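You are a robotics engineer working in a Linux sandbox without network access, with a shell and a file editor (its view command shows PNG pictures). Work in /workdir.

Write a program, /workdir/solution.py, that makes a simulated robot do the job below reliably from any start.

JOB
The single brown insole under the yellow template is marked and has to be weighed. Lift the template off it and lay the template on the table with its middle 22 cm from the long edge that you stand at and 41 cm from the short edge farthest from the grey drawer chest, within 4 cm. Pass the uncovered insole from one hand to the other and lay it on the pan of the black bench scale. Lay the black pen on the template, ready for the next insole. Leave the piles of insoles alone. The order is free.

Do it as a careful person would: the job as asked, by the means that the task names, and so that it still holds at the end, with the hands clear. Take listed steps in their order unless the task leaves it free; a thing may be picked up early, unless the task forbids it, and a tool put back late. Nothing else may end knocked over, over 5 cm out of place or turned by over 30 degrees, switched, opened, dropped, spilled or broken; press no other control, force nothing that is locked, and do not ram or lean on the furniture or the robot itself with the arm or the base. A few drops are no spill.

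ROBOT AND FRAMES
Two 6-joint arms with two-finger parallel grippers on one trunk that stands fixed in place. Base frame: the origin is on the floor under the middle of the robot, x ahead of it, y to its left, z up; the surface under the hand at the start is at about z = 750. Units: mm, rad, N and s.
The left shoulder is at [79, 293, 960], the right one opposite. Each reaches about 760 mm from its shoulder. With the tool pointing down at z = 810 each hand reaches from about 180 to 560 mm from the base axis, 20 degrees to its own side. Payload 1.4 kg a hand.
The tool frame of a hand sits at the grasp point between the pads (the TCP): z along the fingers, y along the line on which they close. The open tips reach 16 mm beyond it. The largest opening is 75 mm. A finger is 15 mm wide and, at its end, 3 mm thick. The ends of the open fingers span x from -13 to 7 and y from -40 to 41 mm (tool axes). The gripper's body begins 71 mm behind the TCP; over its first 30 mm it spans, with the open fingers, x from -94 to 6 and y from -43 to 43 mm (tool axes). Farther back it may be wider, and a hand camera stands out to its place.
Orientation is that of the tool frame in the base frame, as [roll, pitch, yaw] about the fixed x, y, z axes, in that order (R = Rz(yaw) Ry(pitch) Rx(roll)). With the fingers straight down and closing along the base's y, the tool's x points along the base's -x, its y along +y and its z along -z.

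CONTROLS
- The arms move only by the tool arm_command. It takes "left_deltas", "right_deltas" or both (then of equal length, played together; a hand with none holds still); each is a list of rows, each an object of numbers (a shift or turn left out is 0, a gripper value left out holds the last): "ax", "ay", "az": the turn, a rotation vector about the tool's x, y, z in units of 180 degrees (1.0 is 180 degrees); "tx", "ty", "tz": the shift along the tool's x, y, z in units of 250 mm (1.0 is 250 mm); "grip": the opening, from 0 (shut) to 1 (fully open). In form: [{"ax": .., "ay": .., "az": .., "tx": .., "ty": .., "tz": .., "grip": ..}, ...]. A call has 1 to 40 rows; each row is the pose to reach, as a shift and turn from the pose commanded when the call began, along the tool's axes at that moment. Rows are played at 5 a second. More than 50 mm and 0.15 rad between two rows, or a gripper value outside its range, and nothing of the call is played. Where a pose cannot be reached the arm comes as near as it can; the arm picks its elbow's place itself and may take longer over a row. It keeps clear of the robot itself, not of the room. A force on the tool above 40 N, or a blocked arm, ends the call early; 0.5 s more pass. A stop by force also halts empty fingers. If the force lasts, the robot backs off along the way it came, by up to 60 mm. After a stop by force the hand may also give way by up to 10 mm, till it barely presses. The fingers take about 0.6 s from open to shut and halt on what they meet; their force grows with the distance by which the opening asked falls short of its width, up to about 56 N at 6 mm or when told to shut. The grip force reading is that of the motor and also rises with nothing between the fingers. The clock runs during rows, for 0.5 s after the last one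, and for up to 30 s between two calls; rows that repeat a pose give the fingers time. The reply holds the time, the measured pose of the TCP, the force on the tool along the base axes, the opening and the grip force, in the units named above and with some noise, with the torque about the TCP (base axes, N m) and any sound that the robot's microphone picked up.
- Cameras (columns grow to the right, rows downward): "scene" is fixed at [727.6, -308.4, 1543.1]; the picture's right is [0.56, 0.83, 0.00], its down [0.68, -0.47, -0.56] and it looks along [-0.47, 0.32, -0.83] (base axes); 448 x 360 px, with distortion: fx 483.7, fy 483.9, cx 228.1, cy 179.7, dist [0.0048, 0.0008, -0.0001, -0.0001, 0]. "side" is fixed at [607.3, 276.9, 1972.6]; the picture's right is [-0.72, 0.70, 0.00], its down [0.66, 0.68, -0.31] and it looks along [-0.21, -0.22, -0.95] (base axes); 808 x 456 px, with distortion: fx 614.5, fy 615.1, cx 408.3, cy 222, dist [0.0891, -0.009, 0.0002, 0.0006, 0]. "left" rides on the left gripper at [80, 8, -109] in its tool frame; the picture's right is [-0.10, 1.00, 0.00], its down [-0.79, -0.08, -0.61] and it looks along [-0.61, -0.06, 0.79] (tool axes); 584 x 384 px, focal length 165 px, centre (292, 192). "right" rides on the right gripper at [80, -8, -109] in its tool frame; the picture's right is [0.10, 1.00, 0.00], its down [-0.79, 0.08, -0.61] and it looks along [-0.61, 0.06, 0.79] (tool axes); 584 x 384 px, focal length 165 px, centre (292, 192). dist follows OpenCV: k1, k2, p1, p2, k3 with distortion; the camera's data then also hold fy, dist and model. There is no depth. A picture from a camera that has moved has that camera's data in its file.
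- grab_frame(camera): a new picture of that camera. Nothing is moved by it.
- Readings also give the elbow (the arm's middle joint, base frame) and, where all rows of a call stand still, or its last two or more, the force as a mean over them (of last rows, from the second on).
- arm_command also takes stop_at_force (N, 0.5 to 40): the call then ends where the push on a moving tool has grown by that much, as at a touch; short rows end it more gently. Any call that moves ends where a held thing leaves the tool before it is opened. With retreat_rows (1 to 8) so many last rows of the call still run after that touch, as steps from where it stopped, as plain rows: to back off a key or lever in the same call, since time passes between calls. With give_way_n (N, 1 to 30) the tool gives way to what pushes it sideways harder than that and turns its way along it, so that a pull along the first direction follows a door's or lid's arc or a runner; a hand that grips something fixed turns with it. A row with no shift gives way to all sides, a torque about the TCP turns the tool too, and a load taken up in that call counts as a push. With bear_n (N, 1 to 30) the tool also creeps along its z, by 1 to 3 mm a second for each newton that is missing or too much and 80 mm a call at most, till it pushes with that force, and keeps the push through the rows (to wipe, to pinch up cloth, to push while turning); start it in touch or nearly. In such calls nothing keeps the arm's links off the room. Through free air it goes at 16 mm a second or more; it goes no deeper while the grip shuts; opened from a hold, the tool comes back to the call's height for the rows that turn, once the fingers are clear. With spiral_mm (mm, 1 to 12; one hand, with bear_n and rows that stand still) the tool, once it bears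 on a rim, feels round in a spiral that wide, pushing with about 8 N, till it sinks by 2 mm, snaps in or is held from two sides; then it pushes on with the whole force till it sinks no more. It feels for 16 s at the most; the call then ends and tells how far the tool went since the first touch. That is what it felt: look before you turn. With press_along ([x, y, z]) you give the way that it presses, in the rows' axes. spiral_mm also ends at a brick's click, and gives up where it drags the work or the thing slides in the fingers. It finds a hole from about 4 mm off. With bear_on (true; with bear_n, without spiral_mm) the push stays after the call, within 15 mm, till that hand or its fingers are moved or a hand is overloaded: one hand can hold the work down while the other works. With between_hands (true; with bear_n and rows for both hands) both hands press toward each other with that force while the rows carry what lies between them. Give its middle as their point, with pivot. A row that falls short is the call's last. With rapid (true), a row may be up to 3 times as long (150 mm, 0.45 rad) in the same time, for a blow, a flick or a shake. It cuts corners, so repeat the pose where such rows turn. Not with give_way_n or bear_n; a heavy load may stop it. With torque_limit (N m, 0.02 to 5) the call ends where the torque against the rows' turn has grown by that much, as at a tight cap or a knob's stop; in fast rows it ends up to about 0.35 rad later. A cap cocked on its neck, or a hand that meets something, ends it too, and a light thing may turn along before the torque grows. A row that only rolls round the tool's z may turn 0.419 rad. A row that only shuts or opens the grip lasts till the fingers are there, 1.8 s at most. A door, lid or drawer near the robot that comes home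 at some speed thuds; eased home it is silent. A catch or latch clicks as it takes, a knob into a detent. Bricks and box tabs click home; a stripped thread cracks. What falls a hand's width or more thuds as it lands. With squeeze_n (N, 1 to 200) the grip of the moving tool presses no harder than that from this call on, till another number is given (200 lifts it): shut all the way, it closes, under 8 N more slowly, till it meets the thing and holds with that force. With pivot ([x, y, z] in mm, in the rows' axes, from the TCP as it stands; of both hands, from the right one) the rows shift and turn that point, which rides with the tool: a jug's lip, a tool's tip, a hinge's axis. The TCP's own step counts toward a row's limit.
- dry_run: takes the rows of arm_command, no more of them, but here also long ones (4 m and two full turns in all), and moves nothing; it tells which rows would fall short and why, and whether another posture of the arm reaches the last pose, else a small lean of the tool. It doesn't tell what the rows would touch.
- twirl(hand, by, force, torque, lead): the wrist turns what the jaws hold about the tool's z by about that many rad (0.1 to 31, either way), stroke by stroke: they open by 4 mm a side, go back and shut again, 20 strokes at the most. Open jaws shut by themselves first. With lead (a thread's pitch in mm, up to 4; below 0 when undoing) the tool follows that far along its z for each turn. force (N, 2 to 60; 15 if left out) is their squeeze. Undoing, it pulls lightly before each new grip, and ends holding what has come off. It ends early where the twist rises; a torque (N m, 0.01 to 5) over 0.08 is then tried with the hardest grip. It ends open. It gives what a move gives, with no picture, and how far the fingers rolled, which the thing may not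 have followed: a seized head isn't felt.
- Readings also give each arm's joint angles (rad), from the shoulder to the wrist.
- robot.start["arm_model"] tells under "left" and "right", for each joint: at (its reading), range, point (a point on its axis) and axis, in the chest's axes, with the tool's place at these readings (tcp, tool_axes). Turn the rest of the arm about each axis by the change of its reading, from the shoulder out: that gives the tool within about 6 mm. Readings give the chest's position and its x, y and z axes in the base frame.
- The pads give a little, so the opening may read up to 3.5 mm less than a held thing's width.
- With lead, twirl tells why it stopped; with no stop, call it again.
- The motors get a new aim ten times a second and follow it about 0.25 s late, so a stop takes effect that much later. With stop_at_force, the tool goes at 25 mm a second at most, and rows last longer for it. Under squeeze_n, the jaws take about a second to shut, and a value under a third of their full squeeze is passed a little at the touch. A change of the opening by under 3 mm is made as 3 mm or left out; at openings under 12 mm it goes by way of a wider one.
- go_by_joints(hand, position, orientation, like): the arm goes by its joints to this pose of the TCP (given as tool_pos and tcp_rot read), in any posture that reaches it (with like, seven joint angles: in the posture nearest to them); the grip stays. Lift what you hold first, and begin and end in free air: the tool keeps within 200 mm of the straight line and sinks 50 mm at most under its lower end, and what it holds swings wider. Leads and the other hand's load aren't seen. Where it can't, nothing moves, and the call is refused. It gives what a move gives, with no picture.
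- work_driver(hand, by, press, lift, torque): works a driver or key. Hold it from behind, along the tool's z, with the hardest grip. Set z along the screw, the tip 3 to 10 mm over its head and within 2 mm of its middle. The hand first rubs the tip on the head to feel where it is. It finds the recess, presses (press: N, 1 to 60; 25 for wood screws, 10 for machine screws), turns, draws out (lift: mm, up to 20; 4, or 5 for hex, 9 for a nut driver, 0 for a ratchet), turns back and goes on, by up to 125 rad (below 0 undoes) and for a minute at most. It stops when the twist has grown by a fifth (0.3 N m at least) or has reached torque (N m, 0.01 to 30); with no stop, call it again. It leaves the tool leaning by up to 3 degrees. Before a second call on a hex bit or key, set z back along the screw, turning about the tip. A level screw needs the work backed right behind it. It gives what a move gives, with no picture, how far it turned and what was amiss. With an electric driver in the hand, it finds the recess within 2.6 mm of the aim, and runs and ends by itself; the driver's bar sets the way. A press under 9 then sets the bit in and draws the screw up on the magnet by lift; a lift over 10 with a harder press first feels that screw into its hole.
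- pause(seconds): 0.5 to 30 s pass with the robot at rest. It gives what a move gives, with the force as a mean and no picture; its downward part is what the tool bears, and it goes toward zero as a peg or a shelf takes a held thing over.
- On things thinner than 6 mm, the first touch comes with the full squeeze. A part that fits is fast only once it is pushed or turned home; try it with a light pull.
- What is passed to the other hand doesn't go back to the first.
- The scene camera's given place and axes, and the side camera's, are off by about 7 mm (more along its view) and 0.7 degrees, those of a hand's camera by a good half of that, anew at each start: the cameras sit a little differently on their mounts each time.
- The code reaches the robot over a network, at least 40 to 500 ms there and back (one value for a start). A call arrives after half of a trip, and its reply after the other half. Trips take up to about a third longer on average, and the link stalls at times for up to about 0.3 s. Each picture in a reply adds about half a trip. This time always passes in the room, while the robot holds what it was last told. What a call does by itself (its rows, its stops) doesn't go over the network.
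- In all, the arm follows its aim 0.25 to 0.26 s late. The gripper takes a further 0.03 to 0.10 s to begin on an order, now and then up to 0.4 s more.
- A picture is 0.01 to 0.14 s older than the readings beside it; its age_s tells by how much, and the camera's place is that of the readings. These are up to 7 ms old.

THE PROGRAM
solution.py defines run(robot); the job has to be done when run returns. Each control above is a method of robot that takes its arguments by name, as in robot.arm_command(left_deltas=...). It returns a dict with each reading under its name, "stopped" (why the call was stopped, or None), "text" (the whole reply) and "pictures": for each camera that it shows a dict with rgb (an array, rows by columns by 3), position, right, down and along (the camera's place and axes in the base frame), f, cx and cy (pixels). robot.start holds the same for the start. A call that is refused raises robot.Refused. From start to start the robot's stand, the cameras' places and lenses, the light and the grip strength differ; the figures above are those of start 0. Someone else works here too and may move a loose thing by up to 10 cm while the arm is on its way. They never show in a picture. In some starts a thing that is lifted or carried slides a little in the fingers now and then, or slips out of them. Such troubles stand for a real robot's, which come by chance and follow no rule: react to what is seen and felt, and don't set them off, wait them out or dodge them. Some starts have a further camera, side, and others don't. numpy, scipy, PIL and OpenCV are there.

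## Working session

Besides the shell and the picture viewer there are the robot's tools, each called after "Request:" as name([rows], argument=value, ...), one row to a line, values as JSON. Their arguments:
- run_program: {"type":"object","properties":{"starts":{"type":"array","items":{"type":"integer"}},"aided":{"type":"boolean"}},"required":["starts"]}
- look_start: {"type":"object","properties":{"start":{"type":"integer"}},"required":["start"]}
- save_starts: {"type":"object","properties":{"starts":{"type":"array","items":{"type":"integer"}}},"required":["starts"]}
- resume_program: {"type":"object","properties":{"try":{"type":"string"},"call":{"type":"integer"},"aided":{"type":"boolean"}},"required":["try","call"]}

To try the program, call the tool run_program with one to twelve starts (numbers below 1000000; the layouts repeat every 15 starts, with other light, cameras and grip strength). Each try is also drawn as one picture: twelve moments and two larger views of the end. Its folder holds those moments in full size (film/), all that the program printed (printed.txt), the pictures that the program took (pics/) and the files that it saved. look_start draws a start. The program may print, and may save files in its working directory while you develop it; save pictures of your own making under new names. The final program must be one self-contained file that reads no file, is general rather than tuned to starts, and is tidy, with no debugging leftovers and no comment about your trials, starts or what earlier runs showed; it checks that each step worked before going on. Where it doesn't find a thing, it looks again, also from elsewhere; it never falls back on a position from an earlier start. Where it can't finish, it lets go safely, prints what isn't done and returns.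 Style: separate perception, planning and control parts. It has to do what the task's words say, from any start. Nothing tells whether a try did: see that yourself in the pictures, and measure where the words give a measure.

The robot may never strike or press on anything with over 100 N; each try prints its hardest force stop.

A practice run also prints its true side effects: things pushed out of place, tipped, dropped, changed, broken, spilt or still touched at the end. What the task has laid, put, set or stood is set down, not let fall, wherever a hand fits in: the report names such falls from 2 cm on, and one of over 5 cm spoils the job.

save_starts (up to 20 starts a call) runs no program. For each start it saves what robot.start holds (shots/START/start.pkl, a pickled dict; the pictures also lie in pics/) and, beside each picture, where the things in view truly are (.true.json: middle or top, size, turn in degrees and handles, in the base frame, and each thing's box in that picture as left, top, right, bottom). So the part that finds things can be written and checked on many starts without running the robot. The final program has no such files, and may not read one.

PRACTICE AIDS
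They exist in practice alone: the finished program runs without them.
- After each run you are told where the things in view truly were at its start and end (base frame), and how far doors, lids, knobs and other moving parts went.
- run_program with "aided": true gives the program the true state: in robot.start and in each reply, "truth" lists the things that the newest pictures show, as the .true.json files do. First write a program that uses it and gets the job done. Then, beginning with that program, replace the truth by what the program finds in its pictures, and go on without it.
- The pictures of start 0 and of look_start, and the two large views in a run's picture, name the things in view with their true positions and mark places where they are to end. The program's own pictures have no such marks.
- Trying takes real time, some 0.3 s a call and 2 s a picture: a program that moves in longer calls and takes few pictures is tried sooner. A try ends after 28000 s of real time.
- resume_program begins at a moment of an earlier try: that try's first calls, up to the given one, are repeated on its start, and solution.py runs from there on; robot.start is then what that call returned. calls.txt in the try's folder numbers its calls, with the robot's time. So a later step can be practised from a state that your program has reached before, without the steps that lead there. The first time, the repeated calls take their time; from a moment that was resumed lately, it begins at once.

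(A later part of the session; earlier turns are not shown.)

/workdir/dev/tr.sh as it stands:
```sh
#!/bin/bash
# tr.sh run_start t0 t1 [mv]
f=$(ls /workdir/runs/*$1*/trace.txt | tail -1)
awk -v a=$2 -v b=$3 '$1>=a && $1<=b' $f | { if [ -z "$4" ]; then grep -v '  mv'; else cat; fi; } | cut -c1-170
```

```bash
cd /workdir/dev/src; cat e_job.py; cat z_dbg.py x_drop.py build.py
```

```text
# ======================================================================================
# The job
# ======================================================================================

WORK_AREA = np.array([450.0, 0.0]), 400.0       # middle and radius of what the hands can get at
CAMERA_TRUST = {"left": 1.0, "side": 0.6, "scene": 0.1}
TRIES = 8
TASKS = {
    TEMPLATE: "laying the template at its place on the table",
    INSOLE: "passing the insole from hand to hand onto the scale",
    PEN: "laying the pen on the template",
}


class Job:
    def __init__(self, robot):
        self.link = Link(robot)
        self.left, self.right = self.arms = Arm(self.link, "left"), Arm(self.link, "right")
        self.fixed_cameras = [name for name in ("side", "scene") if name in robot.start["pictures"]]
        self.fixed_views = {}   # their latest views
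        self.places = {}        # where a hand's camera last saw each thing
        self.goal = self.pan = None
        self.passed = False     # whether the insole has changed hands
        self.laid = set()       # the things that have been laid, and not been found amiss since
        self.tries = dict.fromkeys(TASKS, 0)

    # ---- looking

    def look_from(self, arms, xy, headings, **where):
        """Take one of the hands to a lookout; return its arm and its view."""
        arm, lookout = plan_lookout(arms, np.asarray(xy), headings, **where)
        for other in self.arms:
            if other is not arm:
                other.park()
        arm.travel(lookout, opening=FULL_OPENING)
        return arm, arm.look(calibrate=True)[0]

    def surveys(self):
        """Groups of views of the work area: the fixed cameras', then the hands' from several places."""
        for arm in self.arms:
            arm.park()
        self.fixed_views = {name: self.link.view(name) for name in self.fixed_cameras}
        yield self.fixed_views.values()
        for arm, xy in ((self.left, (470, 120)), (self.right, (420, -80)), (self.left, (560, 220)),
                        (self.right, (380, -220)), (self.left, (560, 20))):
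            yield [self.look_from([arm], xy, (-30, 0), z=TABLE_Z + 200)[1]]

    def candidates(self, thing):
        """Poses where a thing may lie, the likeliest first."""
        if thing in self.places:
            yield self.places[thing]
        offered = []
        for views in self.surveys():
            found = [one for view in views for one in search(view, thing, *WORK_AREA, TABLE_Z + thing.rest)]
            for one in sorted(found, key=lambda one: -one.quality)[:4]:
                if all(apart(one.pose, other) > 50 for other in offered):
                    offered.append(one.pose)
                    yield one.pose

    def on_scale(self, place):
        return self.pan is not None and apart(place, self.pan) < 100

    def sight(self, view, thing, expected):
        """Note where a hand's view shows a thing that lies near `expected`; tell whether it does."""
        z = (PAN_Z if thing is not SCALE and self.on_scale(expected) else TABLE_Z) + thing.rest
        found = identify(view, thing, expected, z, self.places.get(thing))
        if found:
            self.places[thing] = levelled(found.pose) if thing.slender else found.pose
        return found is not None

    def locate(self, thing, arms, turn=0.0):
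        """Find a thing with a hand's camera, by choice looking along it turned by `turn`.
        Return that arm and its view."""
        for expected in self.candidates(thing):
            for again in (True, False):
                headings = yaw_of(expected) + turn + np.array([0, 180, 90, -90])
                try:
                    arm, view = self.look_from(arms, expected[:2, 3], headings)
                except OutOfReach:
                    break
                if not self.sight(view, thing, expected):
                    break
                found = self.places[thing]
                askew = abs(direction(yaw_of(found) - yaw_of(expected))[1])
                if not again or (apart(found, expected) < 45 and askew < 0.35):
                    return arm, view
                expected = found
        raise Setback(f"the {thing.name} is not to be seen")

    def follow(self, arm, thing, width=1.0):
        """Refit a thing that the hand is closing in on; return the fingertips' place in its frame."""
        view, tool = arm.look()
        last = self.places[thing]
        now = refit(view, thing, last, width)
        lenience = 0.05 * np.clip(self.tries[thing] - 2, 0, 3)      # it may lie awkwardly after a fall
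        if now.quality < GOOD_FIT - lenience or apart(now.pose, last) > 25:
            raise Setback(f"the {thing.name} has moved")
        self.places[thing] = levelled(now.pose) if thing.slender else now.pose
        return apply(inv(self.places[thing]) @ tool, TIP)

    def inspect_load(self, arm):
        """See how the held thing sits in the fingers now, where it may have swung; return the view."""
        arm.check_load()
        load = arm.load
        view, tool = arm.look()
        width = min(arm.reading("opening") / load.grip.soft_width, 1) if load.grip.soft_width else 1.0
        now = fit_held(view.within(tool), load.thing, load.in_hand, width, load.grip.y)
        if now:
            load.in_hand, load.width = now.pose, now.width
        self.places[load.thing] = tool @ load.in_hand
        return view

    def measure_table(self):
        """Work out the template's place from the table's edges, each seen twice if possible."""
        self.locate(TEMPLATE, [self.left])
        template = self.places[TEMPLATE]
        fronts, sides = [], []

        def note(rim, camera):
            front = long_edge(rim)
            if front:
                fronts.append((front, CAMERA_TRUST[camera]))
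            side = short_edge(rim, front or agreeing(fronts)[0][0], template[:2, 3]) if fronts else None
            if side:
                sides.append((side, CAMERA_TRUST[camera]))

        for camera, view in self.fixed_views.items():
            note(table_rim(view), camera)
        ahead = bearing(fronts[0][0].normal) if fronts else yaw_of(template)
        for aside, back in ((70, 95), (130, 95), (40, 160), (100, 200)):
            xy = template[:2, 3] + aside * direction(ahead + 90)
            _, view = self.look_from([self.left], xy, (ahead, ahead + 20), back=back, z=TABLE_Z + 170)
            z = level_by(view, self.places[TEMPLATE]) if self.sight(view, TEMPLATE, template) else TABLE_Z
            note(table_rim(view, z), "left")
            if min(weight_of(agreeing(fronts)), weight_of(agreeing(sides))) >= 2 * CAMERA_TRUST["left"]:
                break
        if not (fronts and sides):
            raise Setback("the table's corner is not to be seen")
        self.goal = template_goal(agreeing(fronts), agreeing(sides))
        self.places[INSOLE] = levelled(template) @ INSOLE_UNDER_TEMPLATE

    def find_pan(self):
        _, view = self.locate(SCALE, [self.right], 90)
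        self.pan = pan_of(view, self.places[SCALE])

    def calibrate(self, arm):
        """Show the fingers to their camera against the bare table."""
        for shift in (0, 50, -50):
            if arm.mount.quality < 0.8:
                xy = apply(self.goal, [shift - 70, -30, 0])[:2]
                self.look_from([arm], xy, (0, -30, 30), back=0, z=TABLE_Z + 85)

    # ---- handling

    def line_up(self, arm, thing, grip, heights, slope=0.0, width=1.0):
        """Bring the open fingers down over the thing in stages, looking at each."""
        for height in (*heights, heights[-1], heights[-1]):
            last = height == heights[-1]
            arm.settle(grip.at(self.places[thing], height, slope * (height - heights[-1])),
                       1.2 if last else 3.0, opening=grip.opening)
            for other in self.arms:
                other.check_load()
            tip = self.follow(arm, thing, width)
            if last and abs(tip[1] - grip.y) < grip.slack / 3 and abs(tip[2] - height) < 3:
                break
        return tip

    def reach_down(self, arm, thing, grip):
        """Lower the fingers on a lying thing until they touch; return their place in its frame."""
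        top, place = grip.heights[1], self.places[thing]
        if angle_between(arm.tool, grip.at(place)) > 35:
            arm.travel(grip.at(place, 100))
        tip = self.line_up(arm, thing, grip, (top + 40, top + 14, top + 6))
        arm.touch_down(tip[2] - grip.heights[0])
        return self.follow(arm, thing)

    def seize(self, arm, thing, grip, tip, haven):
        """Shut the fingers on a thing that they stand astride of."""
        if abs(tip[1] - grip.y) > grip.slack or tip[2] > grip.heights[1]:
            raise Setback(f"the fingers are not astride the {thing.name}")
        place = self.places[thing]
        in_hand = inv(arm.tool) @ place
        if not arm.close(grip):
            raise Setback(f"the fingers missed the {thing.name}")
        lean = rotvec((inv(levelled(place)) @ place)[:3, :3])
        arm.load = Load(thing, grip, in_hand, rot(np.clip(lean, -0.07, 0.07)), haven)

    def swing_heel(self, arm, side):
        """Push the insole's heel to one side, along its y."""
        pushes = [replace(HEEL_PUSH, y=side * HEEL_PUSH.y, roll=side * HEEL_PUSH.roll, tilt=tilt)
                  for tilt in (12, 20, 28, 36)]
        push = plan_move([arm], pushes, self.places[INSOLE])[1]
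        arm.travel(push.at(levelled(self.places[INSOLE]), 65), opening=FULL_OPENING)
        self.sight(arm.look()[0], INSOLE, self.places[INSOLE])
        place = levelled(self.places[INSOLE])
        arm.settle(push.at(place, 18), 2.5, opening=push.opening)
        if not arm.touch_down(45):
            raise Setback("the table beside the insole is not to be felt")
        height = arm.tip[2] + 2 - place[2, 3]
        for x, y in HEEL_PUSH_PATH:
            arm.settle(replace(push, x=x, y=side * y).at(place, height), 4, step=6)
        arm.move(pose(place[:3, :3] @ (-20, 0, 70)) @ arm.tool, step=20)
        self.places[INSOLE] = place @ flat_pose((25, 12 * side), 0, -16 * side)

    def approach(self, thing, arms, grips, targets):
        """Choose an arm, a grip and a target, and look at the thing from over that grip."""
        looking, view = self.locate(thing, arms, grips[0].heading)
        arm, grip, target = plan_move(arms, grips, self.places[thing], targets)
        if arm is not looking or angle_between(arm.tool, grip.at(self.places[thing])) > 35:
            _, view = self.locate(thing, [arm], grip.heading)
            _, grip, target = plan_move([arm], grips, self.places[thing], targets)
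        return arm, grip, target, view

    def lift(self, arm, thing, grip, aside=0.0):
        """Take a lying thing and lift it, after drawing it aside along its y."""
        tip = self.reach_down(arm, thing, grip)
        place = levelled(self.places[thing])
        self.seize(arm, thing, grip, tip, place @ pose([0, aside, 0]))
        if aside:
            arm.rise(8)
            arm.move(pose(aside * place[:3, 1]) @ arm.commanded, step=8)
        arm.settle(raised(arm.tool, CARRY - 8 * bool(aside)), 6, step=12)
        self.inspect_load(arm)

    def pick(self, thing, grips, targets):
        """Lift a thing with a grip that also serves one of the targets; return the arm and that target."""
        arm, grip, target, _ = self.approach(thing, self.arms, grips, targets)
        self.lift(arm, thing, grip)
        return arm, target

    def pick_insole(self, arm, grips, targets=None):
        """Lift the insole, first getting it clear of whatever it has come to lie against."""
        for swings_left in (2, 1, 0):
            _, grip, _, view = self.approach(INSOLE, [arm], grips, targets)
            cramped = cramped_finger(view, grip.at(self.places[INSOLE], -INSOLE.rest), grip.opening)
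            if not (cramped and swings_left) or self.on_scale(self.places[INSOLE]):
                break
            try:
                self.swing_heel(arm, -cramped * direction(grip.heading)[0])
            except OutOfReach:
                break
        self.lift(arm, INSOLE, grip, -70 * overhung_side(view, self.places[INSOLE]))

    def carry(self, arm, target):
        """Take the load to a pose in the air, and return the hand's view from there."""
        place = self.places[arm.load.thing]
        start = plan_hold(arm, flat_pose(place[:2, 3], max(place[2, 3], target[2, 3]), yaw_of(place)))
        if start[2, 3] > arm.tool[2, 3] + 8 or angle_between(start, arm.tool) > 7:
            arm.settle(start, 5)
        for _ in range(3):
            wanted = plan_hold(arm, target)
            arm.settle(wanted, 4, step=25)
            view = self.inspect_load(arm)
            again = plan_hold(arm, target)
            if distance(again, wanted) < 6 and angle_between(again, wanted) < 3:
                break
        return view

    def set_down(self, arm, target):
        """Lower the load until it rests, let go and draw the hand up."""
        load = arm.load
        arm.settle(plan_hold(arm, raised(target, 25)), 2.0, step=15)
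        if not arm.touch_down(arm.tip[2] - target[2, 3] + 35):
            raise Setback(f"there is nothing under the {load.thing.name}")
        self.places[load.thing] = arm.tool @ load.in_hand
        arm.move(raised(arm.commanded, 4))
        arm.open(load.grip.opening + 4)
        if load.grip.soft_width:
            arm.move(plan_release(arm, load.grip), step=10)
        arm.rise(70, step=20)

    def hand_over(self):
        """Pass the insole from the left hand, which holds its heel, to the right hand."""
        giver, taker, grip = self.left, self.right, TAKING_GRIP
        spot = plan_handover(giver, taker, self.goal, giver.load.haven[2, 3] + CARRY)
        self.carry(giver, spot)
        place = self.places[INSOLE]
        if angle_between(place, spot) > 16:
            raise Setback("the insole hangs askew")
        taker.travel(grip.at(levelled(place), 100, 50), opening=FULL_OPENING)
        giver.check_load()
        seen = identify(taker.look()[0], HELD_INSOLE, place, place[2, 3], radius=60, width=giver.load.width)
        if seen is None:
            raise Setback("the right hand does not see the insole in the left")
        self.places[INSOLE] = seen.pose
        tip = self.line_up(taker, INSOLE, grip, (45, 14, np.mean(grip.heights)), 0.5, seen.width)
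        self.seize(taker, INSOLE, grip, tip, plan_lay(taker, grip, pan_targets(self.pan)))
        self.passed = True
        giver.open(FULL_OPENING)
        giver.move(giver.tool @ pose([0, 0, -80]), step=20)
        giver.park()
        self.inspect_load(taker)

    def recover(self):
        """Put down what the hands hold, and lift them clear."""
        for arm in sorted(self.arms, key=lambda arm: (arm.load is not None, arm is self.right)):
            try:
                if arm.load is not None:
                    arm.settle(plan_hold(arm, raised(arm.load.haven, 30)), 6, step=20)
                    self.set_down(arm, arm.load.haven)
            except Setback as setback:
                print(f"Setback in putting down: {setback}.")
            try:
                if arm.load is not None or arm.tip[2] < TRAVEL_Z - 25:
                    arm.open(max(arm.reading("opening") + 20, 44))
                    arm.rise(max(TRAVEL_Z - arm.tip[2], 20), step=20)
                if any(other.load for other in self.arms):
                    arm.park()
            except Setback as setback:
                print(f"Setback in drawing back: {setback}.")

    # ---- the steps and their checks

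    def lay_template(self):
        if self.goal is None:
            self.measure_table()
        grips = TEMPLATE_GRIP.variants((35, 42)) + [TEMPLATE_END_GRIP, replace(TEMPLATE_END_GRIP, tilt=42)]
        arm, target = self.pick(TEMPLATE, grips, turned(self.goal, (0, 10, 20, -10)))
        self.carry(arm, raised(target, CARRY))
        self.set_down(arm, target)

    def check_template(self):
        _, view = self.locate(TEMPLATE, self.arms)
        template = self.places[TEMPLATE]
        if apart(uprighting(view, template[:3, 2]) @ template, self.goal) > 25:
            raise Setback("the template lies off its place")

    def lay_insole(self):
        if self.pan is None:
            self.find_pan()
            self.calibrate(self.right)
        if self.passed:
            self.pick_insole(self.right, WAIST_GRIP.variants((30, 38, 15)), pan_targets(self.pan))
        else:
            self.pick_insole(self.left, [HEEL_GRIP])
            self.hand_over()
        target = plan_lay(self.right, self.right.load.grip, pan_targets(self.pan))
        self.carry(self.right, raised(target, 30))
        self.set_down(self.right, target)

    def check_insole(self):
        _, view = self.locate(INSOLE, [self.right], 180)
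        if self.sight(view, SCALE, self.places[SCALE]):
            self.pan = pan_of(view, self.places[SCALE])
        else:
            self.find_pan()
        if apart(self.places[INSOLE], self.pan) > 35:
            raise Setback("the insole lies off the pan")

    def lay_pen(self):
        template = levelled(self.places[TEMPLATE])
        arm, target = self.pick(PEN, pen_grips(self.tries[PEN]), pen_targets(template))
        view = self.carry(arm, raised(target, CARRY - 5))
        if not self.sight(view, TEMPLATE, self.places[TEMPLATE]):
            raise Setback("the template is not to be seen")
        self.set_down(arm, levelled(self.places[TEMPLATE]) @ inv(template) @ target)
        self.link.pause(2.0)

    def check_pen(self):
        _, view = self.locate(TEMPLATE, self.arms)
        template = self.places[TEMPLATE]
        for pen in search(view.within(template), PEN, (10, 0), 70, 2 + PEN.rest):
            if abs(pen.pose[1, 3]) < 17 and pen.quality > 0.35:
                self.places[PEN] = levelled(template @ pen.pose)
                return
        raise Setback("the pen does not lie on the template")

    def see_to(self, thing, lay, check):
        """Lay a thing unless it has been laid, and check it; try again after a setback."""
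        while thing in self.laid or self.tries[thing] < TRIES:
            try:
                if thing not in self.laid:
                    self.tries[thing] += 1
                    lay()
                check()
                self.laid.add(thing)
                return
            except Setback as setback:
                print(f"Setback in {TASKS[thing]}: {setback}.")
                self.laid.discard(thing)
                self.recover()

    def work(self):
        """Go through the steps until a whole round of them finds nothing left to do."""
        while True:
            before = dict(self.tries)
            self.see_to(TEMPLATE, self.lay_template, self.check_template)
            if TEMPLATE in self.laid:
                self.see_to(INSOLE, self.lay_insole, self.check_insole)
                self.see_to(PEN, self.lay_pen, self.check_pen)
            if self.tries == before:
                return

    def finish(self):
        """Leave the hands empty and clear, and say how things stand."""
        self.recover()
        for arm in self.arms:
            try:
                arm.park()
            except Setback as setback:
                print(f"Setback in drawing back: {setback}.")
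        for thing, task in TASKS.items():
            print("Done:" if thing in self.laid else "NOT done:", task)


def run(robot):
    job = Job(robot)
    try:
        job.work()
    finally:
        job.finish()
import pickle as _pk, traceback as _tb
np.set_printoptions(precision=1,suppress=True,linewidth=200)
_LOG=[];_TXT=[];_J=[None];_PICS=[]
def _w(*a): _TXT.append('%6.1f '%_J[0].link.readings['clock']+' '.join(str(x) for x in a))
def _d(M): return '%s %s'%(M[:3,3],np.degrees(Rotation.from_matrix(M[:3,:3]).as_euler('xyz')))
def _wrap(name,f):
    g=globals()[name]
    def h(*a,**k):
        r=g(*a,**k);f(r,*a,**k);return r
    globals()[name]=h
def _wrapm(c,name,f,pre=False):
    g=getattr(c,name)
    def h(*a,**k):
        if pre: f(*a,**k);return g(*a,**k)
        r=g(*a,**k);f(r,*a,**k);return r
    setattr(c,name,h)
def _fit(r,v,t,g,*a,**k): _w('  fit',getattr(v,'n',''),t.name,'%.2f w%.2f'%(r.quality,r.width),_d(r.pose));_LOG.append(('fit',v.n,t.name,v.camera.copy(),g,r.pose,r.quality,r.width))
_wrap('fit',_fit)
_wrap('search',lambda r,v,t,*a,**k:_w('  search',v.n,t.name,*['%.2f %s %d;'%(x.quality,x.pose[:2,3],round(yaw_of(x.pose))) for x in r]))
_wrap('fit_mount',lambda r,v,n,o:_w('  mount %.2f'%r.quality,r.pose[:3,3]-n[:3,3]))
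_wrap('long_edge',lambda r,*a:_w('  long',r and '%s %.1f %.0f'%(r.point,bearing(r.normal),r.length)))
_wrap('short_edge',lambda r,*a:_w('  short',r and '%s %.1f %.0f'%(r.point,bearing(r.normal),r.length)))
_wrap('fuller_side',lambda r,*a:_w('crowd %.2f %.2f'%tuple(a),r))
_wrap('template_goal',lambda r,*a:_w('goal',_d(r)))
_wrap('plan_handover',lambda r,*a:_w('spot',_d(r)))
_wrap('plan_move',lambda r,*a:_w('plan',r[0].side,r[1].x,r[1].heading,r[1].tilt,_d(r[2])))
def _view(self,camera):
    r=self.robot.grab_frame(camera=camera);v=View(r['pictures'][camera]);v.n=len(_PICS);p=dict(r['pictures'][camera])
    _PICS.append((camera,p,{k:x for k,x in self.readings.items() if k not in('pictures','text','truth','arm_model')},[a.mount.pose for a in _J[0].arms],r.get('truth')));return v
Link.view=_view
_wrapm(Arm,'stay',lambda s:_w('    STAY',s.side,[l[:200] for l in s.link.readings['text'].split('\n') if 'out of reach' in l],np.array(s.reading('joint angles')).round(2).tolist()),True)
def _play(r,s,t,*a,**k): _w('    mv',s.side[0],s.tip,'err',s.tool[:3,3]-t[:3,3],'F',np.array(s.reading('force')),'o',s.reading('opening'),s.reading('grasp_force'),(r or '')[:70],('OOR',[l[:230] for l in s.link.readings['text'].split('\n') if 'out of reach' in l],np.array(s.reading('joint angles')).round(2).tolist()) if 'out of reach' in s.link.readings['text'] else '',[l for l in s.link.readings['text'].split('\n') if 'sound' in l or 'clear' in l] or '')
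_wrapm(Arm,'play',_play)
_wrapm(Arm,'touch_down',lambda r,s,d:_w('touch',r,s.tip))
_wrapm(Job,'follow',lambda r,s,a,t,*x:_w(' follow',t.name,r))
_wrapm(Job,'inspect_load',lambda r,s,a:_w(' load',a.load.thing.name,_d(inv(a.load.in_hand)@inv(tool_pose((0,0,0),a.load.grip.heading,a.load.grip.tilt))),a.reading('opening'),a.reading('grasp_force')))
for _n in('measure_table','calibrate','pick','pick_insole','swing_heel','lift','carry','set_down','check_template','check_insole','check_pen','hand_over','recover','seize'): _wrapm(Job,_n,lambda *a,_n=_n,**k:_w('==',_n),True)
_wrapm(Job,'__init__',lambda r,s,*a:_J.__setitem__(0,s))
_print=print
def print(*a): _w('PRINT',*a);_print(*a)
_run=run
def run(robot):
    try: _run(robot)
    except Exception: _print(_tb.format_exc()[-900:])
    finally:
        open('trace.txt','w').write('\n'.join(_TXT)+'\n');_pk.dump((_LOG,_PICS),open('log.pkl','wb'))
_DROP={}
_play0=Arm.play
def _playd(self,target,**k):
    key=self.load and (self.load.thing.name,self.side if self.load.thing is INSOLE else '')
    if key in _DROP and apart(self.commanded,target)>50:
        f=_DROP.pop(key);ch=inv(self.commanded)@target
        _play0(self,self.commanded@pose(ch[:3,3]*f,rot(rotvec(ch[:3,:3])*f)),**k)
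        o=self.load.grip.opening
        _play0(self,self.commanded,opening=min(o+10,75),repeat=3);_play0(self,self.commanded,opening=0,repeat=3)
        _w('DROPPED',key,f);_print('drop',key,'%.2f'%f,end='; ')
        return 'left the tool'
    return _play0(self,target,**k)
Arm.play=_playd
_run2=run
def run(robot):
    r=np.random.default_rng(int(robot.start['pictures']['scene']['position'][0]*100))
    for key in _KEYS: _DROP[key]=r.uniform(0.02,1)
    _run2(robot)
_KEYS=[('template',''),('insole','left'),('insole','right'),('pen','')]
import sys,os
d=os.path.dirname(os.path.abspath(__file__))
parts=[p for p in ('a_head.py','b_perc.py','c_plan.py','d_ctrl.py','e_job.py') if os.path.exists(f'{d}/{p}')]
s=''.join(open(f'{d}/{p}').read() for p in parts)
s=s.replace('@@TPL@@',open(d+'/tpl.txt').read()).replace('@@INS@@',open(d+'/ins.txt').read()).rstrip()+'\n'
open(d+'/../sol.py','w').write(s)
if len(sys.argv)>1:
    for x in sys.argv[1:]:
        if x!='clean': s+='\n\n'+open(f'{d}/{x}').read()
    open('/workdir/solution.py','w').write(s)
```

```bash
cd /workdir/dev; for s in 2015 2016 2017; do echo "=== $s"; grep -n "DROPPED\|PRINT" /workdir/runs/040_start$s/trace.txt | cut -c1-150; done
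```

```text
=== 2015
82:  39.9 DROPPED ('template', '') 0.5649776338115997
83:  41.5 PRINT Setback in laying the template at its place on the table: the template slipped out of the left hand.
223: 128.1 DROPPED ('insole', 'left') 0.8246762484867547
224: 129.7 PRINT Setback in passing the insole from hand to hand onto the scale: the insole slipped out of the left hand.
323: 194.6 DROPPED ('insole', 'right') 0.2992715289381716
324: 196.2 PRINT Setback in passing the insole from hand to hand onto the scale: the insole slipped out of the right hand.
476: 287.3 DROPPED ('pen', '') 0.4601049018091387
477: 288.9 PRINT Setback in laying the pen on the template: the pen slipped out of the left hand.
599: 370.8 PRINT Done: laying the template at its place on the table
600: 370.8 PRINT Done: passing the insole from hand to hand onto the scale
601: 370.8 PRINT Done: laying the pen on the template
=== 2016
72:  31.9 DROPPED ('template', '') 0.37720899252937057
73:  33.5 PRINT Setback in laying the template at its place on the table: the template slipped out of the left hand.
173:  87.6 PRINT Setback in passing the insole from hand to hand onto the scale: the insole has moved.
236: 122.3 DROPPED ('insole', 'left') 0.5911954227445839
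237: 123.9 PRINT Setback in passing the insole from hand to hand onto the scale: the insole slipped out of the left hand.
330: 178.5 DROPPED ('insole', 'right') 0.19149233070368266
331: 180.0 PRINT Setback in passing the insole from hand to hand onto the scale: the insole slipped out of the right hand.
467: 264.0 DROPPED ('pen', '') 0.4288388053729328
468: 265.6 PRINT Setback in laying the pen on the template: the pen slipped out of the left hand.
583: 335.9 PRINT Done: laying the template at its place on the table
584: 335.9 PRINT Done: passing the insole from hand to hand onto the scale
585: 335.9 PRINT Done: laying the pen on the template
=== 2017
96:  47.6 DROPPED ('template', '') 0.9276174213209442
97:  49.2 PRINT Setback in laying the template at its place on the table: the template slipped out of the left hand.
249: 141.1 DROPPED ('insole', 'left') 0.39171486832822905
250: 142.7 PRINT Setback in passing the insole from hand to hand onto the scale: the insole slipped out of the left hand.
291: 157.5 PRINT Setback in passing the insole from hand to hand onto the scale: the fingers are not astride the insole.
408: 232.1 DROPPED ('insole', 'right') 0.7190498184196368
409: 233.7 PRINT Setback in passing the insole from hand to hand onto the scale: the insole slipped out of the right hand.
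599: 361.3 PRINT Setback in passing the insole from hand to hand onto the scale: the insole is not to be seen.
654: 410.5 PRINT Setback in passing the insole from hand to hand onto the scale: the insole is not to be seen.
709: 460.0 PRINT Setback in passing the insole from hand to hand onto the scale: the insole is not to be seen.
764: 509.1 PRINT Setback in passing the insole from hand to hand onto the scale: the insole is not to be seen.
820: 557.7 PRINT Setback in passing the insole from hand to hand onto the scale: the insole is not to be seen.
876: 596.8 DROPPED ('pen', '') 0.4863615681123233
877: 598.3 PRINT Setback in laying the pen on the template: the pen slipped out of the left hand.
976: 653.8 PRINT Done: laying the template at its place on the table
977: 653.8 PRINT NOT done: passing the insole from hand to hand onto the scale
978: 653.8 PRINT Done: laying the pen on the template
```

```bash
cd /workdir/dev; ./tr.sh 040_start2015 190 275 1 | grep -v "mount" | head -150
```

```text
 194.6     mv r [455.4  28.4 777.8] err [-3.9  1.8 -6.7] F [ 0.1 -0.1 -0.9] o 0.0 0.1   
 194.6 DROPPED ('insole', 'right') 0.2992715289381716
 196.2 PRINT Setback in passing the insole from hand to hand onto the scale: the insole slipped out of the right hand.
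 196.2 == recover
 197.4     mv r [455.4  28.4 777.9] err [-3.9  1.8 -6.6] F [-0.1  0.2 -0.3] o 43.4 0.1   
 198.8     mv r [453.3  27.1 852.2] err [-1.9 -1.2 -7.8] F [ 0.6  0.  -3. ] o 43.4 0.1   
 198.8 == pick_insole
 200.3     mv r [459.4  32.7 880.2] err [ 1.5 -1.3  5.1] F [4.  3.2 1. ] o 74.4 0.1   
 200.3   search 43 insole 0.58 [453.9  44.8] -108; 0.46 [469.9  92.8] -108;
 200.3   fit 43 insole 0.98 w1.00 [451.5  19.  770.9] [  -2.7   -5.1 -105.6]
 201.9     mv r [439.1 -29.2 870.7] err [ 2.3  4.7 -4.3] F [8.3 5.7 0.9] o 74.4 0.0   
 201.9   search 44 insole 0.66 [449.5  23. ] -105; 0.46 [463.5  71. ] -108;
 201.9   fit 44 insole 0.91 w1.00 [449.2  17.4 771.3] [  -1.4   -5.6 -106.2]
 201.9 plan right -25 180 30 [ 446.9 -150.2  769.2] [   0.     0.  -133.1]
 201.9 crowd 0.00 0.59 -1.0
 201.9 == swing_heel
 201.9 crowd 0.06 0.00 0
 201.9 == lift
 203.6     mv r [455.2  44.8 811.8] err [ 0.7 -1.   3.1] F [-2.9 -2.9 -0.3] o 74.4 0.1   
 204.4     mv r [453.8  47.8 810.6] err [0.2 0.8 4.9] F [-8.5 -5.6 -0.7] o 74.4 0.2   
 204.4   fit 45 insole 0.96 w1.00 [452.9  17.4 769.9] [  -2.5   -5.4 -105.6]
 204.4   fit 45 insole 0.96 w1.00 [452.9  17.4 769.9] [  -2.5   -5.4 -105.6]
 204.4  follow insole [-26.1  -9.   42.6]
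 205.4     mv r [456.5  47.  781.8] err [0.  4.1 5. ] F [6.  5.1 0.1] o 74.4 0.0   
 206.2     mv r [456.1  42.4 777.7] err [-0.4  2.9  1. ] F [ 7.   5.8 -0.2] o 74.4 0.0   
 207.1     mv r [454.5  41.  776.8] err [-2.4  0.4 -3.9] F [-2.5 -1.6 -0.5] o 74.4 0.0   
 207.9     mv r [456.8  42.6 779.4] err [-2.2 -0.6 -6.2] F [ 3.5  3.3 -0.3] o 74.4 0.0   
 207.9   fit 46 insole 0.97 w1.00 [454.8  15.9 770.8] [  -2.4   -5.2 -105.9]
 207.9   fit 46 insole 0.98 w1.00 [454.8  15.9 770.8] [  -2.3   -5.2 -105.9]
 207.9  follow insole [-26.   -6.2  10.6]
 208.9     mv r [457.7  42.7 779.1] err [-2.6  0.7 -1.8] F [ 4.2  3.9 -0.3] o 74.4 0.1   
 209.7     mv r [457.1  40.8 770.5] err [-3.7  0.  -6. ] F [ 5.   2.9 -0.5] o 74.4 0.0   
 210.5     mv r [457.   40.5 771.4] err [-4.8 -0.9 -9.3] F [-5.6 -3.8 -0.9] o 74.4 0.1   
 211.4     mv r [460.5  42.7 777.3] err [-2.6  0.4 -6.6] F [-1.5 -1.4 -1.4] o 74.4 0.0   
 212.2     mv r [460.1  42.5 776.9] err [-0.7  1.5 -4.4] F [ 5.7  4.4 -0.4] o 74.4 0.0   
 212.2   fit 47 insole 0.97 w1.00 [455.2  15.2 770.5] [  -2.1   -5.2 -106. ]
 212.2   fit 47 insole 0.97 w1.00 [455.2  15.2 770.5] [  -2.1   -5.2 -106. ]
 212.2  follow insole [-27.4  -3.2   8.6]
 213.2     mv r [459.4  41.9 774.9] err [-1.4  0.9 -3.9] F [ 3.6  3.7 -0.3] o 74.4 0.0   
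 214.0     mv r [459.7  42.1 774.9] err [-1.5  0.8 -1.4] F [ 2.5  1.7 -0.6] o 74.4 0.1   
 214.8     mv r [460.4  42.7 774.5] err [-1.   1.1  0.7] F [-2.6 -1.   0. ] o 74.4 0.0   
 215.7     mv r [461.5  43.7 774.3] err [0.2 2.1 3. ] F [2.1 1.8 1.7] o 74.4 0.0   
 216.5     mv r [460.4  42.6 771.6] err [-0.2  1.7  2.8] F [0.8 1.6 1.8] o 74.4 0.1   
 217.3     mv r [461.1  43.3 771. ] err [0.6 2.3 4.7] F [4.3 3.8 0.5] o 74.4 0.1   
 218.1     mv r [461.1  43.5 769.7] err [1.1 2.9 5.9] F [4.  3.1 0.6] o 74.4 0.1   
 218.9     mv r [460.8  42.6 767. ] err [1.3 2.5 5.7] F [-2.7 -0.7  1. ] o 74.4 0.0   
 219.7     mv r [460.7  42.6 765.5] err [1.5 2.5 6.7] F [0.9 1.7 0.8] o 74.4 0.0   
 220.6     mv r [460.4  42.2 763.5] err [1.5 2.  7.2] F [-0.3  0.4  0.8] o 74.4 0.0   
 221.4     mv r [460.4  43.  762. ] err [1.7 2.6 8.2] F [0.4 0.5 2.1] o 74.4 0.1   
 222.2     mv r [461.   42.9 760.5] err [2.4 2.7 9.2] F [-0.8 -0.4  2.6] o 74.4 0.1   
 223.0     mv r [460.6  43.2 758.4] err [2.4 3.2 9.6] F [0.  0.6 2.2] o 74.4 0.1   
 223.0 touch False [460.6  43.2 758.4]
 223.0   fit 48 insole 0.97 w1.00 [455.3  15.5 769.4] [  -2.5   -5.3 -105.9]
 223.0   fit 48 insole 0.97 w1.00 [455.3  15.5 769.4] [  -2.5   -5.3 -105.9]
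 223.0  follow insole [-29.5  -2.2  -8.7]
 223.0 == seize
 225.0     mv r [461.   44.7 758.2] err [2.8 4.7 9.4] F [2.9 2.2 1.6] o 59.0 9.5   
 226.5     mv r [457.5  42.3 785.2] err [ -3.2  -2.2 -11. ] F [-5.9 -4.3 -2.1] o 52.3 9.2   
 227.6     mv r [461.2  45.7 797.2] err [ -3.1  -1.3 -10. ] F [-1.9 -1.2 -2.5] o 48.0 12.9   
 227.6   fit 49 insole 0.82 w0.73 [25.8 -1.8  2. ] [179.3  19.2  -0.8]
 227.6   fit 49 insole 0.47 w0.77 [24.6 -4.   2.4] [178.5  21.6  -1.9]
 227.6   fit 49 insole 0.12 w0.80 [ 21.7  -2.5 -17.2] [178.5  45.5  -0.4]
 227.6   fit 49 insole 0.10 w0.79 [ 15.9  -0.5 -11.3] [178.4  46.3  -0.8]
 227.6   fit 49 insole 0.82 w0.73 [25.7 -1.8  2.3] [179.4  19.1  -0.8]
 227.6   fit 49 insole 0.82 w0.73 [25.8 -1.8  2.3] [179.4  19.1  -0.8]
 227.6  load insole [-28.9  -2.1  -8.5] [ 1.1  1.3 -0.1] 48.0 12.9
 227.6 == carry
 229.9     mv r [ 465.5 -125.7  792.3] err [-2.   0.7 -6.4] F [ 4.1  2.4 -1.6] o 45.8 14.5   
 230.7     mv r [ 465.3 -126.6  791.2] err [-1.1  1.9 -3.9] F [ 3.7  0.1 -1.1] o 45.8 14.6   
 230.7   fit 50 insole 0.93 w0.70 [28.7 -1.7  0.8] [179.   17.3  -0.3]
 230.7   fit 50 insole 0.93 w0.71 [28.6 -1.7  0.9] [179.   17.3  -0.3]
 230.7  load insole [-26.1  -1.4  -7.7] [  0.9 -12.7  -0.5] 45.8 14.6
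 232.1     mv r [ 464.5 -133.5  795.1] err [ 0.  -1.5  1.5] F [-4.4 -2.8 -0.2] o 45.8 15.4   
 232.9     mv r [ 462.9 -130.4  790.1] err [-0.2 -1.5  1.8] F [-5.3 -2.2 -0.6] o 45.8 14.6   
 232.9   fit 51 insole 0.94 w0.70 [26.9 -1.8  1.8] [178.8  17.5  -0.1]
 232.9   fit 51 insole 0.95 w0.70 [27.1 -1.8  1.5] [178.8  17.5  -0.1]
 232.9  load insole [-24.5  -1.6  -7.5] [  1.2 -12.5  -0.3] 45.8 14.6
 232.9 == set_down
 234.0     mv r [ 464.4 -129.5  788.7] err [2.3 0.4 5.5] F [ 0.4 -0.8  1.4] o 45.8 15.2   
 234.8     mv r [ 461.2 -131.2  783.2] err [1.7 0.6 3.7] F [0.6 0.5 1.7] o 45.8 14.8   
 235.6     mv r [ 461.9 -130.7  781.8] err [2.3 1.1 4.8] F [-1.5 -1.6  1.9] o 45.8 14.5   
 236.4     mv r [ 461.3 -131.   780.6] err [2.  1.  6.1] F [ 0.6 -0.5  1.2] o 45.8 14.4   
 237.2     mv r [ 461.7 -130.8  778. ] err [2.5 1.3 6. ] F [ 0.6 -0.2  1.5] o 45.8 14.8   
 238.1     mv r [ 461.4 -130.7  774.4] err [2.4 1.5 4.9] F [ 0.6 -1.3  1.7] o 45.8 14.3   
 238.9     mv r [ 461.2 -130.8  773. ] err [2.3 1.6 6. ] F [ 0.7 -0.9  0.9] o 45.8 14.9   
 239.8     mv r [ 461.1 -130.9  769.2] err [2.1 1.8 4.7] F [0.1 0.1 1. ] o 45.8 14.2   
 240.7     mv r [ 461.9 -130.9  767.5] err [2.9 1.9 5.5] F [ 0.  -0.3  1.3] o 45.8 14.3   
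 241.5     mv r [ 462.  -131.1  767.1] err [3.3 1.8 7.6] F [0.4 0.3 2.5] o 45.8 14.9   
 242.3     mv r [ 461.9 -130.9  767. ] err [ 3.5  2.  10. ] F [1.1 0.2 3.9] o 45.8 15.1   
 242.3 touch True [ 461.9 -130.9  767. ]
 243.1     mv r [ 462.2 -131.4  767.4] err [3.8 1.5 6.4] F [5.6 1.5 1.5] o 45.8 14.8   
 244.9     mv r [ 463.1 -131.5  767.5] err [4.6 1.4 6.5] F [2.8 0.9 2.9] o 52.8 5.6   
 246.1     mv r [ 467.  -134.4  768.4] err [ 8.2 -1.3  7.4] F [ 3.5 -0.1  2.3] o 74.9 0.0   
 247.7     mv r [ 459.5 -133.4  771.5] err [ 1.3 -0.5  3.5] F [-11.   -6.3   1.4] o 74.9 0.1   
 249.1     mv r [ 457.  -136.1  832.8] err [-2.2 -2.6 -8.9] F [-0.8  0.1 -3.2] o 74.9 0.1   
 249.1 == check_insole
 249.9     mv r [ 455.5 -137.   855.4] err [-1.4 -0.9 -4.7] F [-7.7 -3.9 -1.8] o 74.9 0.0   
 251.3     mv r [ 410.1 -189.3  872. ] err [ 1.1  0.5 -3. ] F [5.5 2.4 0.9] o 74.9 0.1   
 251.3   search 52 insole 0.85 [ 440.8 -151.7] -132; 0.46 [ 474.8 -113.7] -138; 0.42 [ 370.8 -229.7] 48;
 251.3   fit 52 insole 0.92 w1.00 [ 441.2 -153.8  775.6] [  -2.2   -2.6 -132.3]
 251.3   search 52 scale 0.48 [ 431.8 -141.9] -42; 0.27 [333.8 -43.9] -48;
 251.3   fit 52 scale 0.66 w1.00 [ 431.9 -140.2  765.4] [  2.2   1.3 -42.6]
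 251.3 == pick
 254.5     mv r [ 271.6 -380.1  978.3] err [ 1.7 -0.1 -1.7] F [ 0.5  1.5 -1.1] o 74.9 0.0   
 254.5   search 53 pen 0.68 [372.  58.] -108; 0.42 [400. 144.] 72; 0.39 [350. -34.] -99;
 254.5   search 54 pen 0.50 [390.  70.] -105; 0.44 [334. -82.] -135; 0.44 [398. -18.] 45;
 256.2     mv l [270.9 378.1 977.8] err [ 1.  -1.9 -2.2] F [ 0.6 -0.1 -1.5] o 74.6 0.1   
 260.6     mv l [389.2 113.5 878.4] err [0.2 3.1 3.4] F [-5.8  3.6 -1.9] o 74.6 0.0   
 260.6   search 55 pen 0.66 [376.  62.] -111; 0.40 [408. 146.] 69; 0.34 [342. -28.] -111;
 260.6   fit 55 pen 0.95 w1.00 [376.8  64.4 758.1] [   0.     1.  -110.4]
 260.6 plan left 0 0.0 30 [552.5   6.7 757.6] [  0.    0.  -47.4]
 260.6 == lift
 262.5     mv l [379.6  65.9 809.4] err [2.6 1.6 4.4] F [4.2 0.2 0.7] o 55.2 0.0   
 263.4     mv l [376.1  64.3 804.6] err [1.9 1.5 3.9] F [ 1.5 -0.1  1.1] o 41.8 0.1   
 263.4   fit 56 pen 0.90 w1.00 [376.7  59.4 757.3] [   0.1   -0.  -110.1]
 263.4   fit 56 pen 0.96 w1.00 [376.9  59.9 756.9] [   0.     1.3 -110.2]
 263.4  follow pen [-3.7 -3.1 48. ]
 264.4     mv l [378.3  59.9 779.6] err [3.3 1.6 5.5] F [-1.1  0.1  1.9] o 34.3 0.0   
 264.4   fit 57 pen 0.92 w1.00 [376.3  58.7 756.2] [   0.1    1.4 -110.3]
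 264.4   fit 57 pen 0.92 w1.00 [376.3  58.7 756.2] [   0.1    1.4 -110.3]
 264.4  follow pen [-1.6  0.6 23.5]
 265.5     mv l [376.6  58.  769.5] err [3.6 1.  5.8] F [-0.1  0.   1.6] o 34.3 0.1   
 265.5   fit 58 pen 0.92 w1.00 [376.3  58.2 756. ] [   0.2    1.4 -110.2]
 265.5   fit 58 pen 0.92 w1.00 [376.3  58.2 756. ] [   0.2    1.4 -110.2]
 265.5  follow pen [ 0.3 -0.4 13.6]
 266.5     mv l [377.3  57.1 767.1] err [4.2 0.1 5.9] F [-4.   2.5  2.9] o 34.3 0.1   
 267.4     mv l [376.6  56.9 764.5] err [ 3.9 -0.5  5.8] F [0.2 0.2 1.9] o 34.3 0.0   
 268.2     mv l [375.6  57.6 762. ] err [ 3.  -0.4  5.8] F [-2.2  2.3  2.4] o 34.3 0.2   
 269.0     mv l [375.9  57.6 759.7] err [ 2.8 -0.6  6. ] F [-0.4  0.6  2.7] o 34.3 0.0   
 269.8     mv l [375.4  58.  756.7] err [ 1.9 -0.4  5.5] F [ 2.1 -1.1  1.1] o 34.3 0.0   
 270.6     mv l [375.8  57.6 753.9] err [ 1.8 -0.8  5.2] F [-0.1  0.2  2.2] o 34.3 0.1   
 271.4     mv l [375.4  58.2 750.5] err [ 1.  -0.4  4.4] F [-2.   1.1  1.2] o 34.3 0.0   
 272.3     mv l [375.5  58.2 749. ] err [ 0.5 -0.4  5.3] F [-2.4  2.   2.8] o 34.1 0.1   
 273.1     mv l [375.6  58.3 748.9] err [ 0.  -0.2  7.7] F [-2.9  1.2  4. ] o 34.1 0.1   
 273.9     mv l [375.7  58.3 748.8] err [-0.4 -0.  10.1] F [-4.9  2.2  5.4] o 34.1 0.1   
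 273.9 touch True [375.7  58.3 748.8]
 273.9   fit 59 pen 0.91 w1.00 [376.2  57.9 755. ] [   0.1    1.1 -109.9]
 273.9   fit 59 pen 0.91 w1.00 [376.2  57.9 755. ] [   0.2    1.1 -109.9]
 273.9  follow pen [-0.  -1.6 -6. ]
 273.9 == seize
```

```bash
cd /workdir/dev; for s in 2015 2016 2017; do echo "=== $s"; grep -n "scale [01]\.[0-9][0-9] w\|DROPPED\|== swing" /workdir/runs/040_start$s/trace.txt | cut -c1-150; ls /workdir/runs/040_start$s; done
```

```text
=== 2015
82:  39.9 DROPPED ('template', '') 0.5649776338115997
173:  96.0   fit 23 scale 0.75 w1.00 [ 433.8 -137.9  764. ] [  1.6   2.6 -43.1]
223: 128.1 DROPPED ('insole', 'left') 0.8246762484867547
323: 194.6 DROPPED ('insole', 'right') 0.2992715289381716
339: 201.9 == swing_heel
426: 251.3   fit 52 scale 0.66 w1.00 [ 431.9 -140.2  765.4] [  2.2   1.3 -42.6]
476: 287.3 DROPPED ('pen', '') 0.4601049018091387
589: 361.1   fit 71 scale 0.67 w1.00 [ 467.5 -138.2  764.2] [  0.3   1.6 -62.4]
calls.txt
film
film.png
log.pkl
pics
printed.txt
solution.py
trace.txt
=== 2016
72:  31.9 DROPPED ('template', '') 0.37720899252937057
156:  78.9   fit 22 scale 0.83 w1.00 [ 361.9 -214.5  762.3] [ -1.   -0.1 135.2]
236: 122.3 DROPPED ('insole', 'left') 0.5911954227445839
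330: 178.5 DROPPED ('insole', 'right') 0.19149233070368266
417: 229.7   fit 54 scale 0.67 w1.00 [ 361.9 -216.   763.2] [ -0.9   0.1 135. ]
467: 264.0 DROPPED ('pen', '') 0.4288388053729328
573: 327.0   fit 74 scale 0.65 w1.00 [ 421.4 -226.1  764.5] [ -1.7   0.6 100.6]
calls.txt
film
film.png
log.pkl
pics
printed.txt
solution.py
trace.txt
=== 2017
96:  47.6 DROPPED ('template', '') 0.9276174213209442
193: 105.4   fit 24 scale 0.76 w1.00 [ 475.3 -100.3  769.8] [ -4.5   1.  131. ]
249: 141.1 DROPPED ('insole', 'left') 0.39171486832822905
408: 232.1 DROPPED ('insole', 'right') 0.7190498184196368
876: 596.8 DROPPED ('pen', '') 0.4863615681123233
calls.txt
film
film.png
log.pkl
pics
printed.txt
solution.py
trace.txt
```

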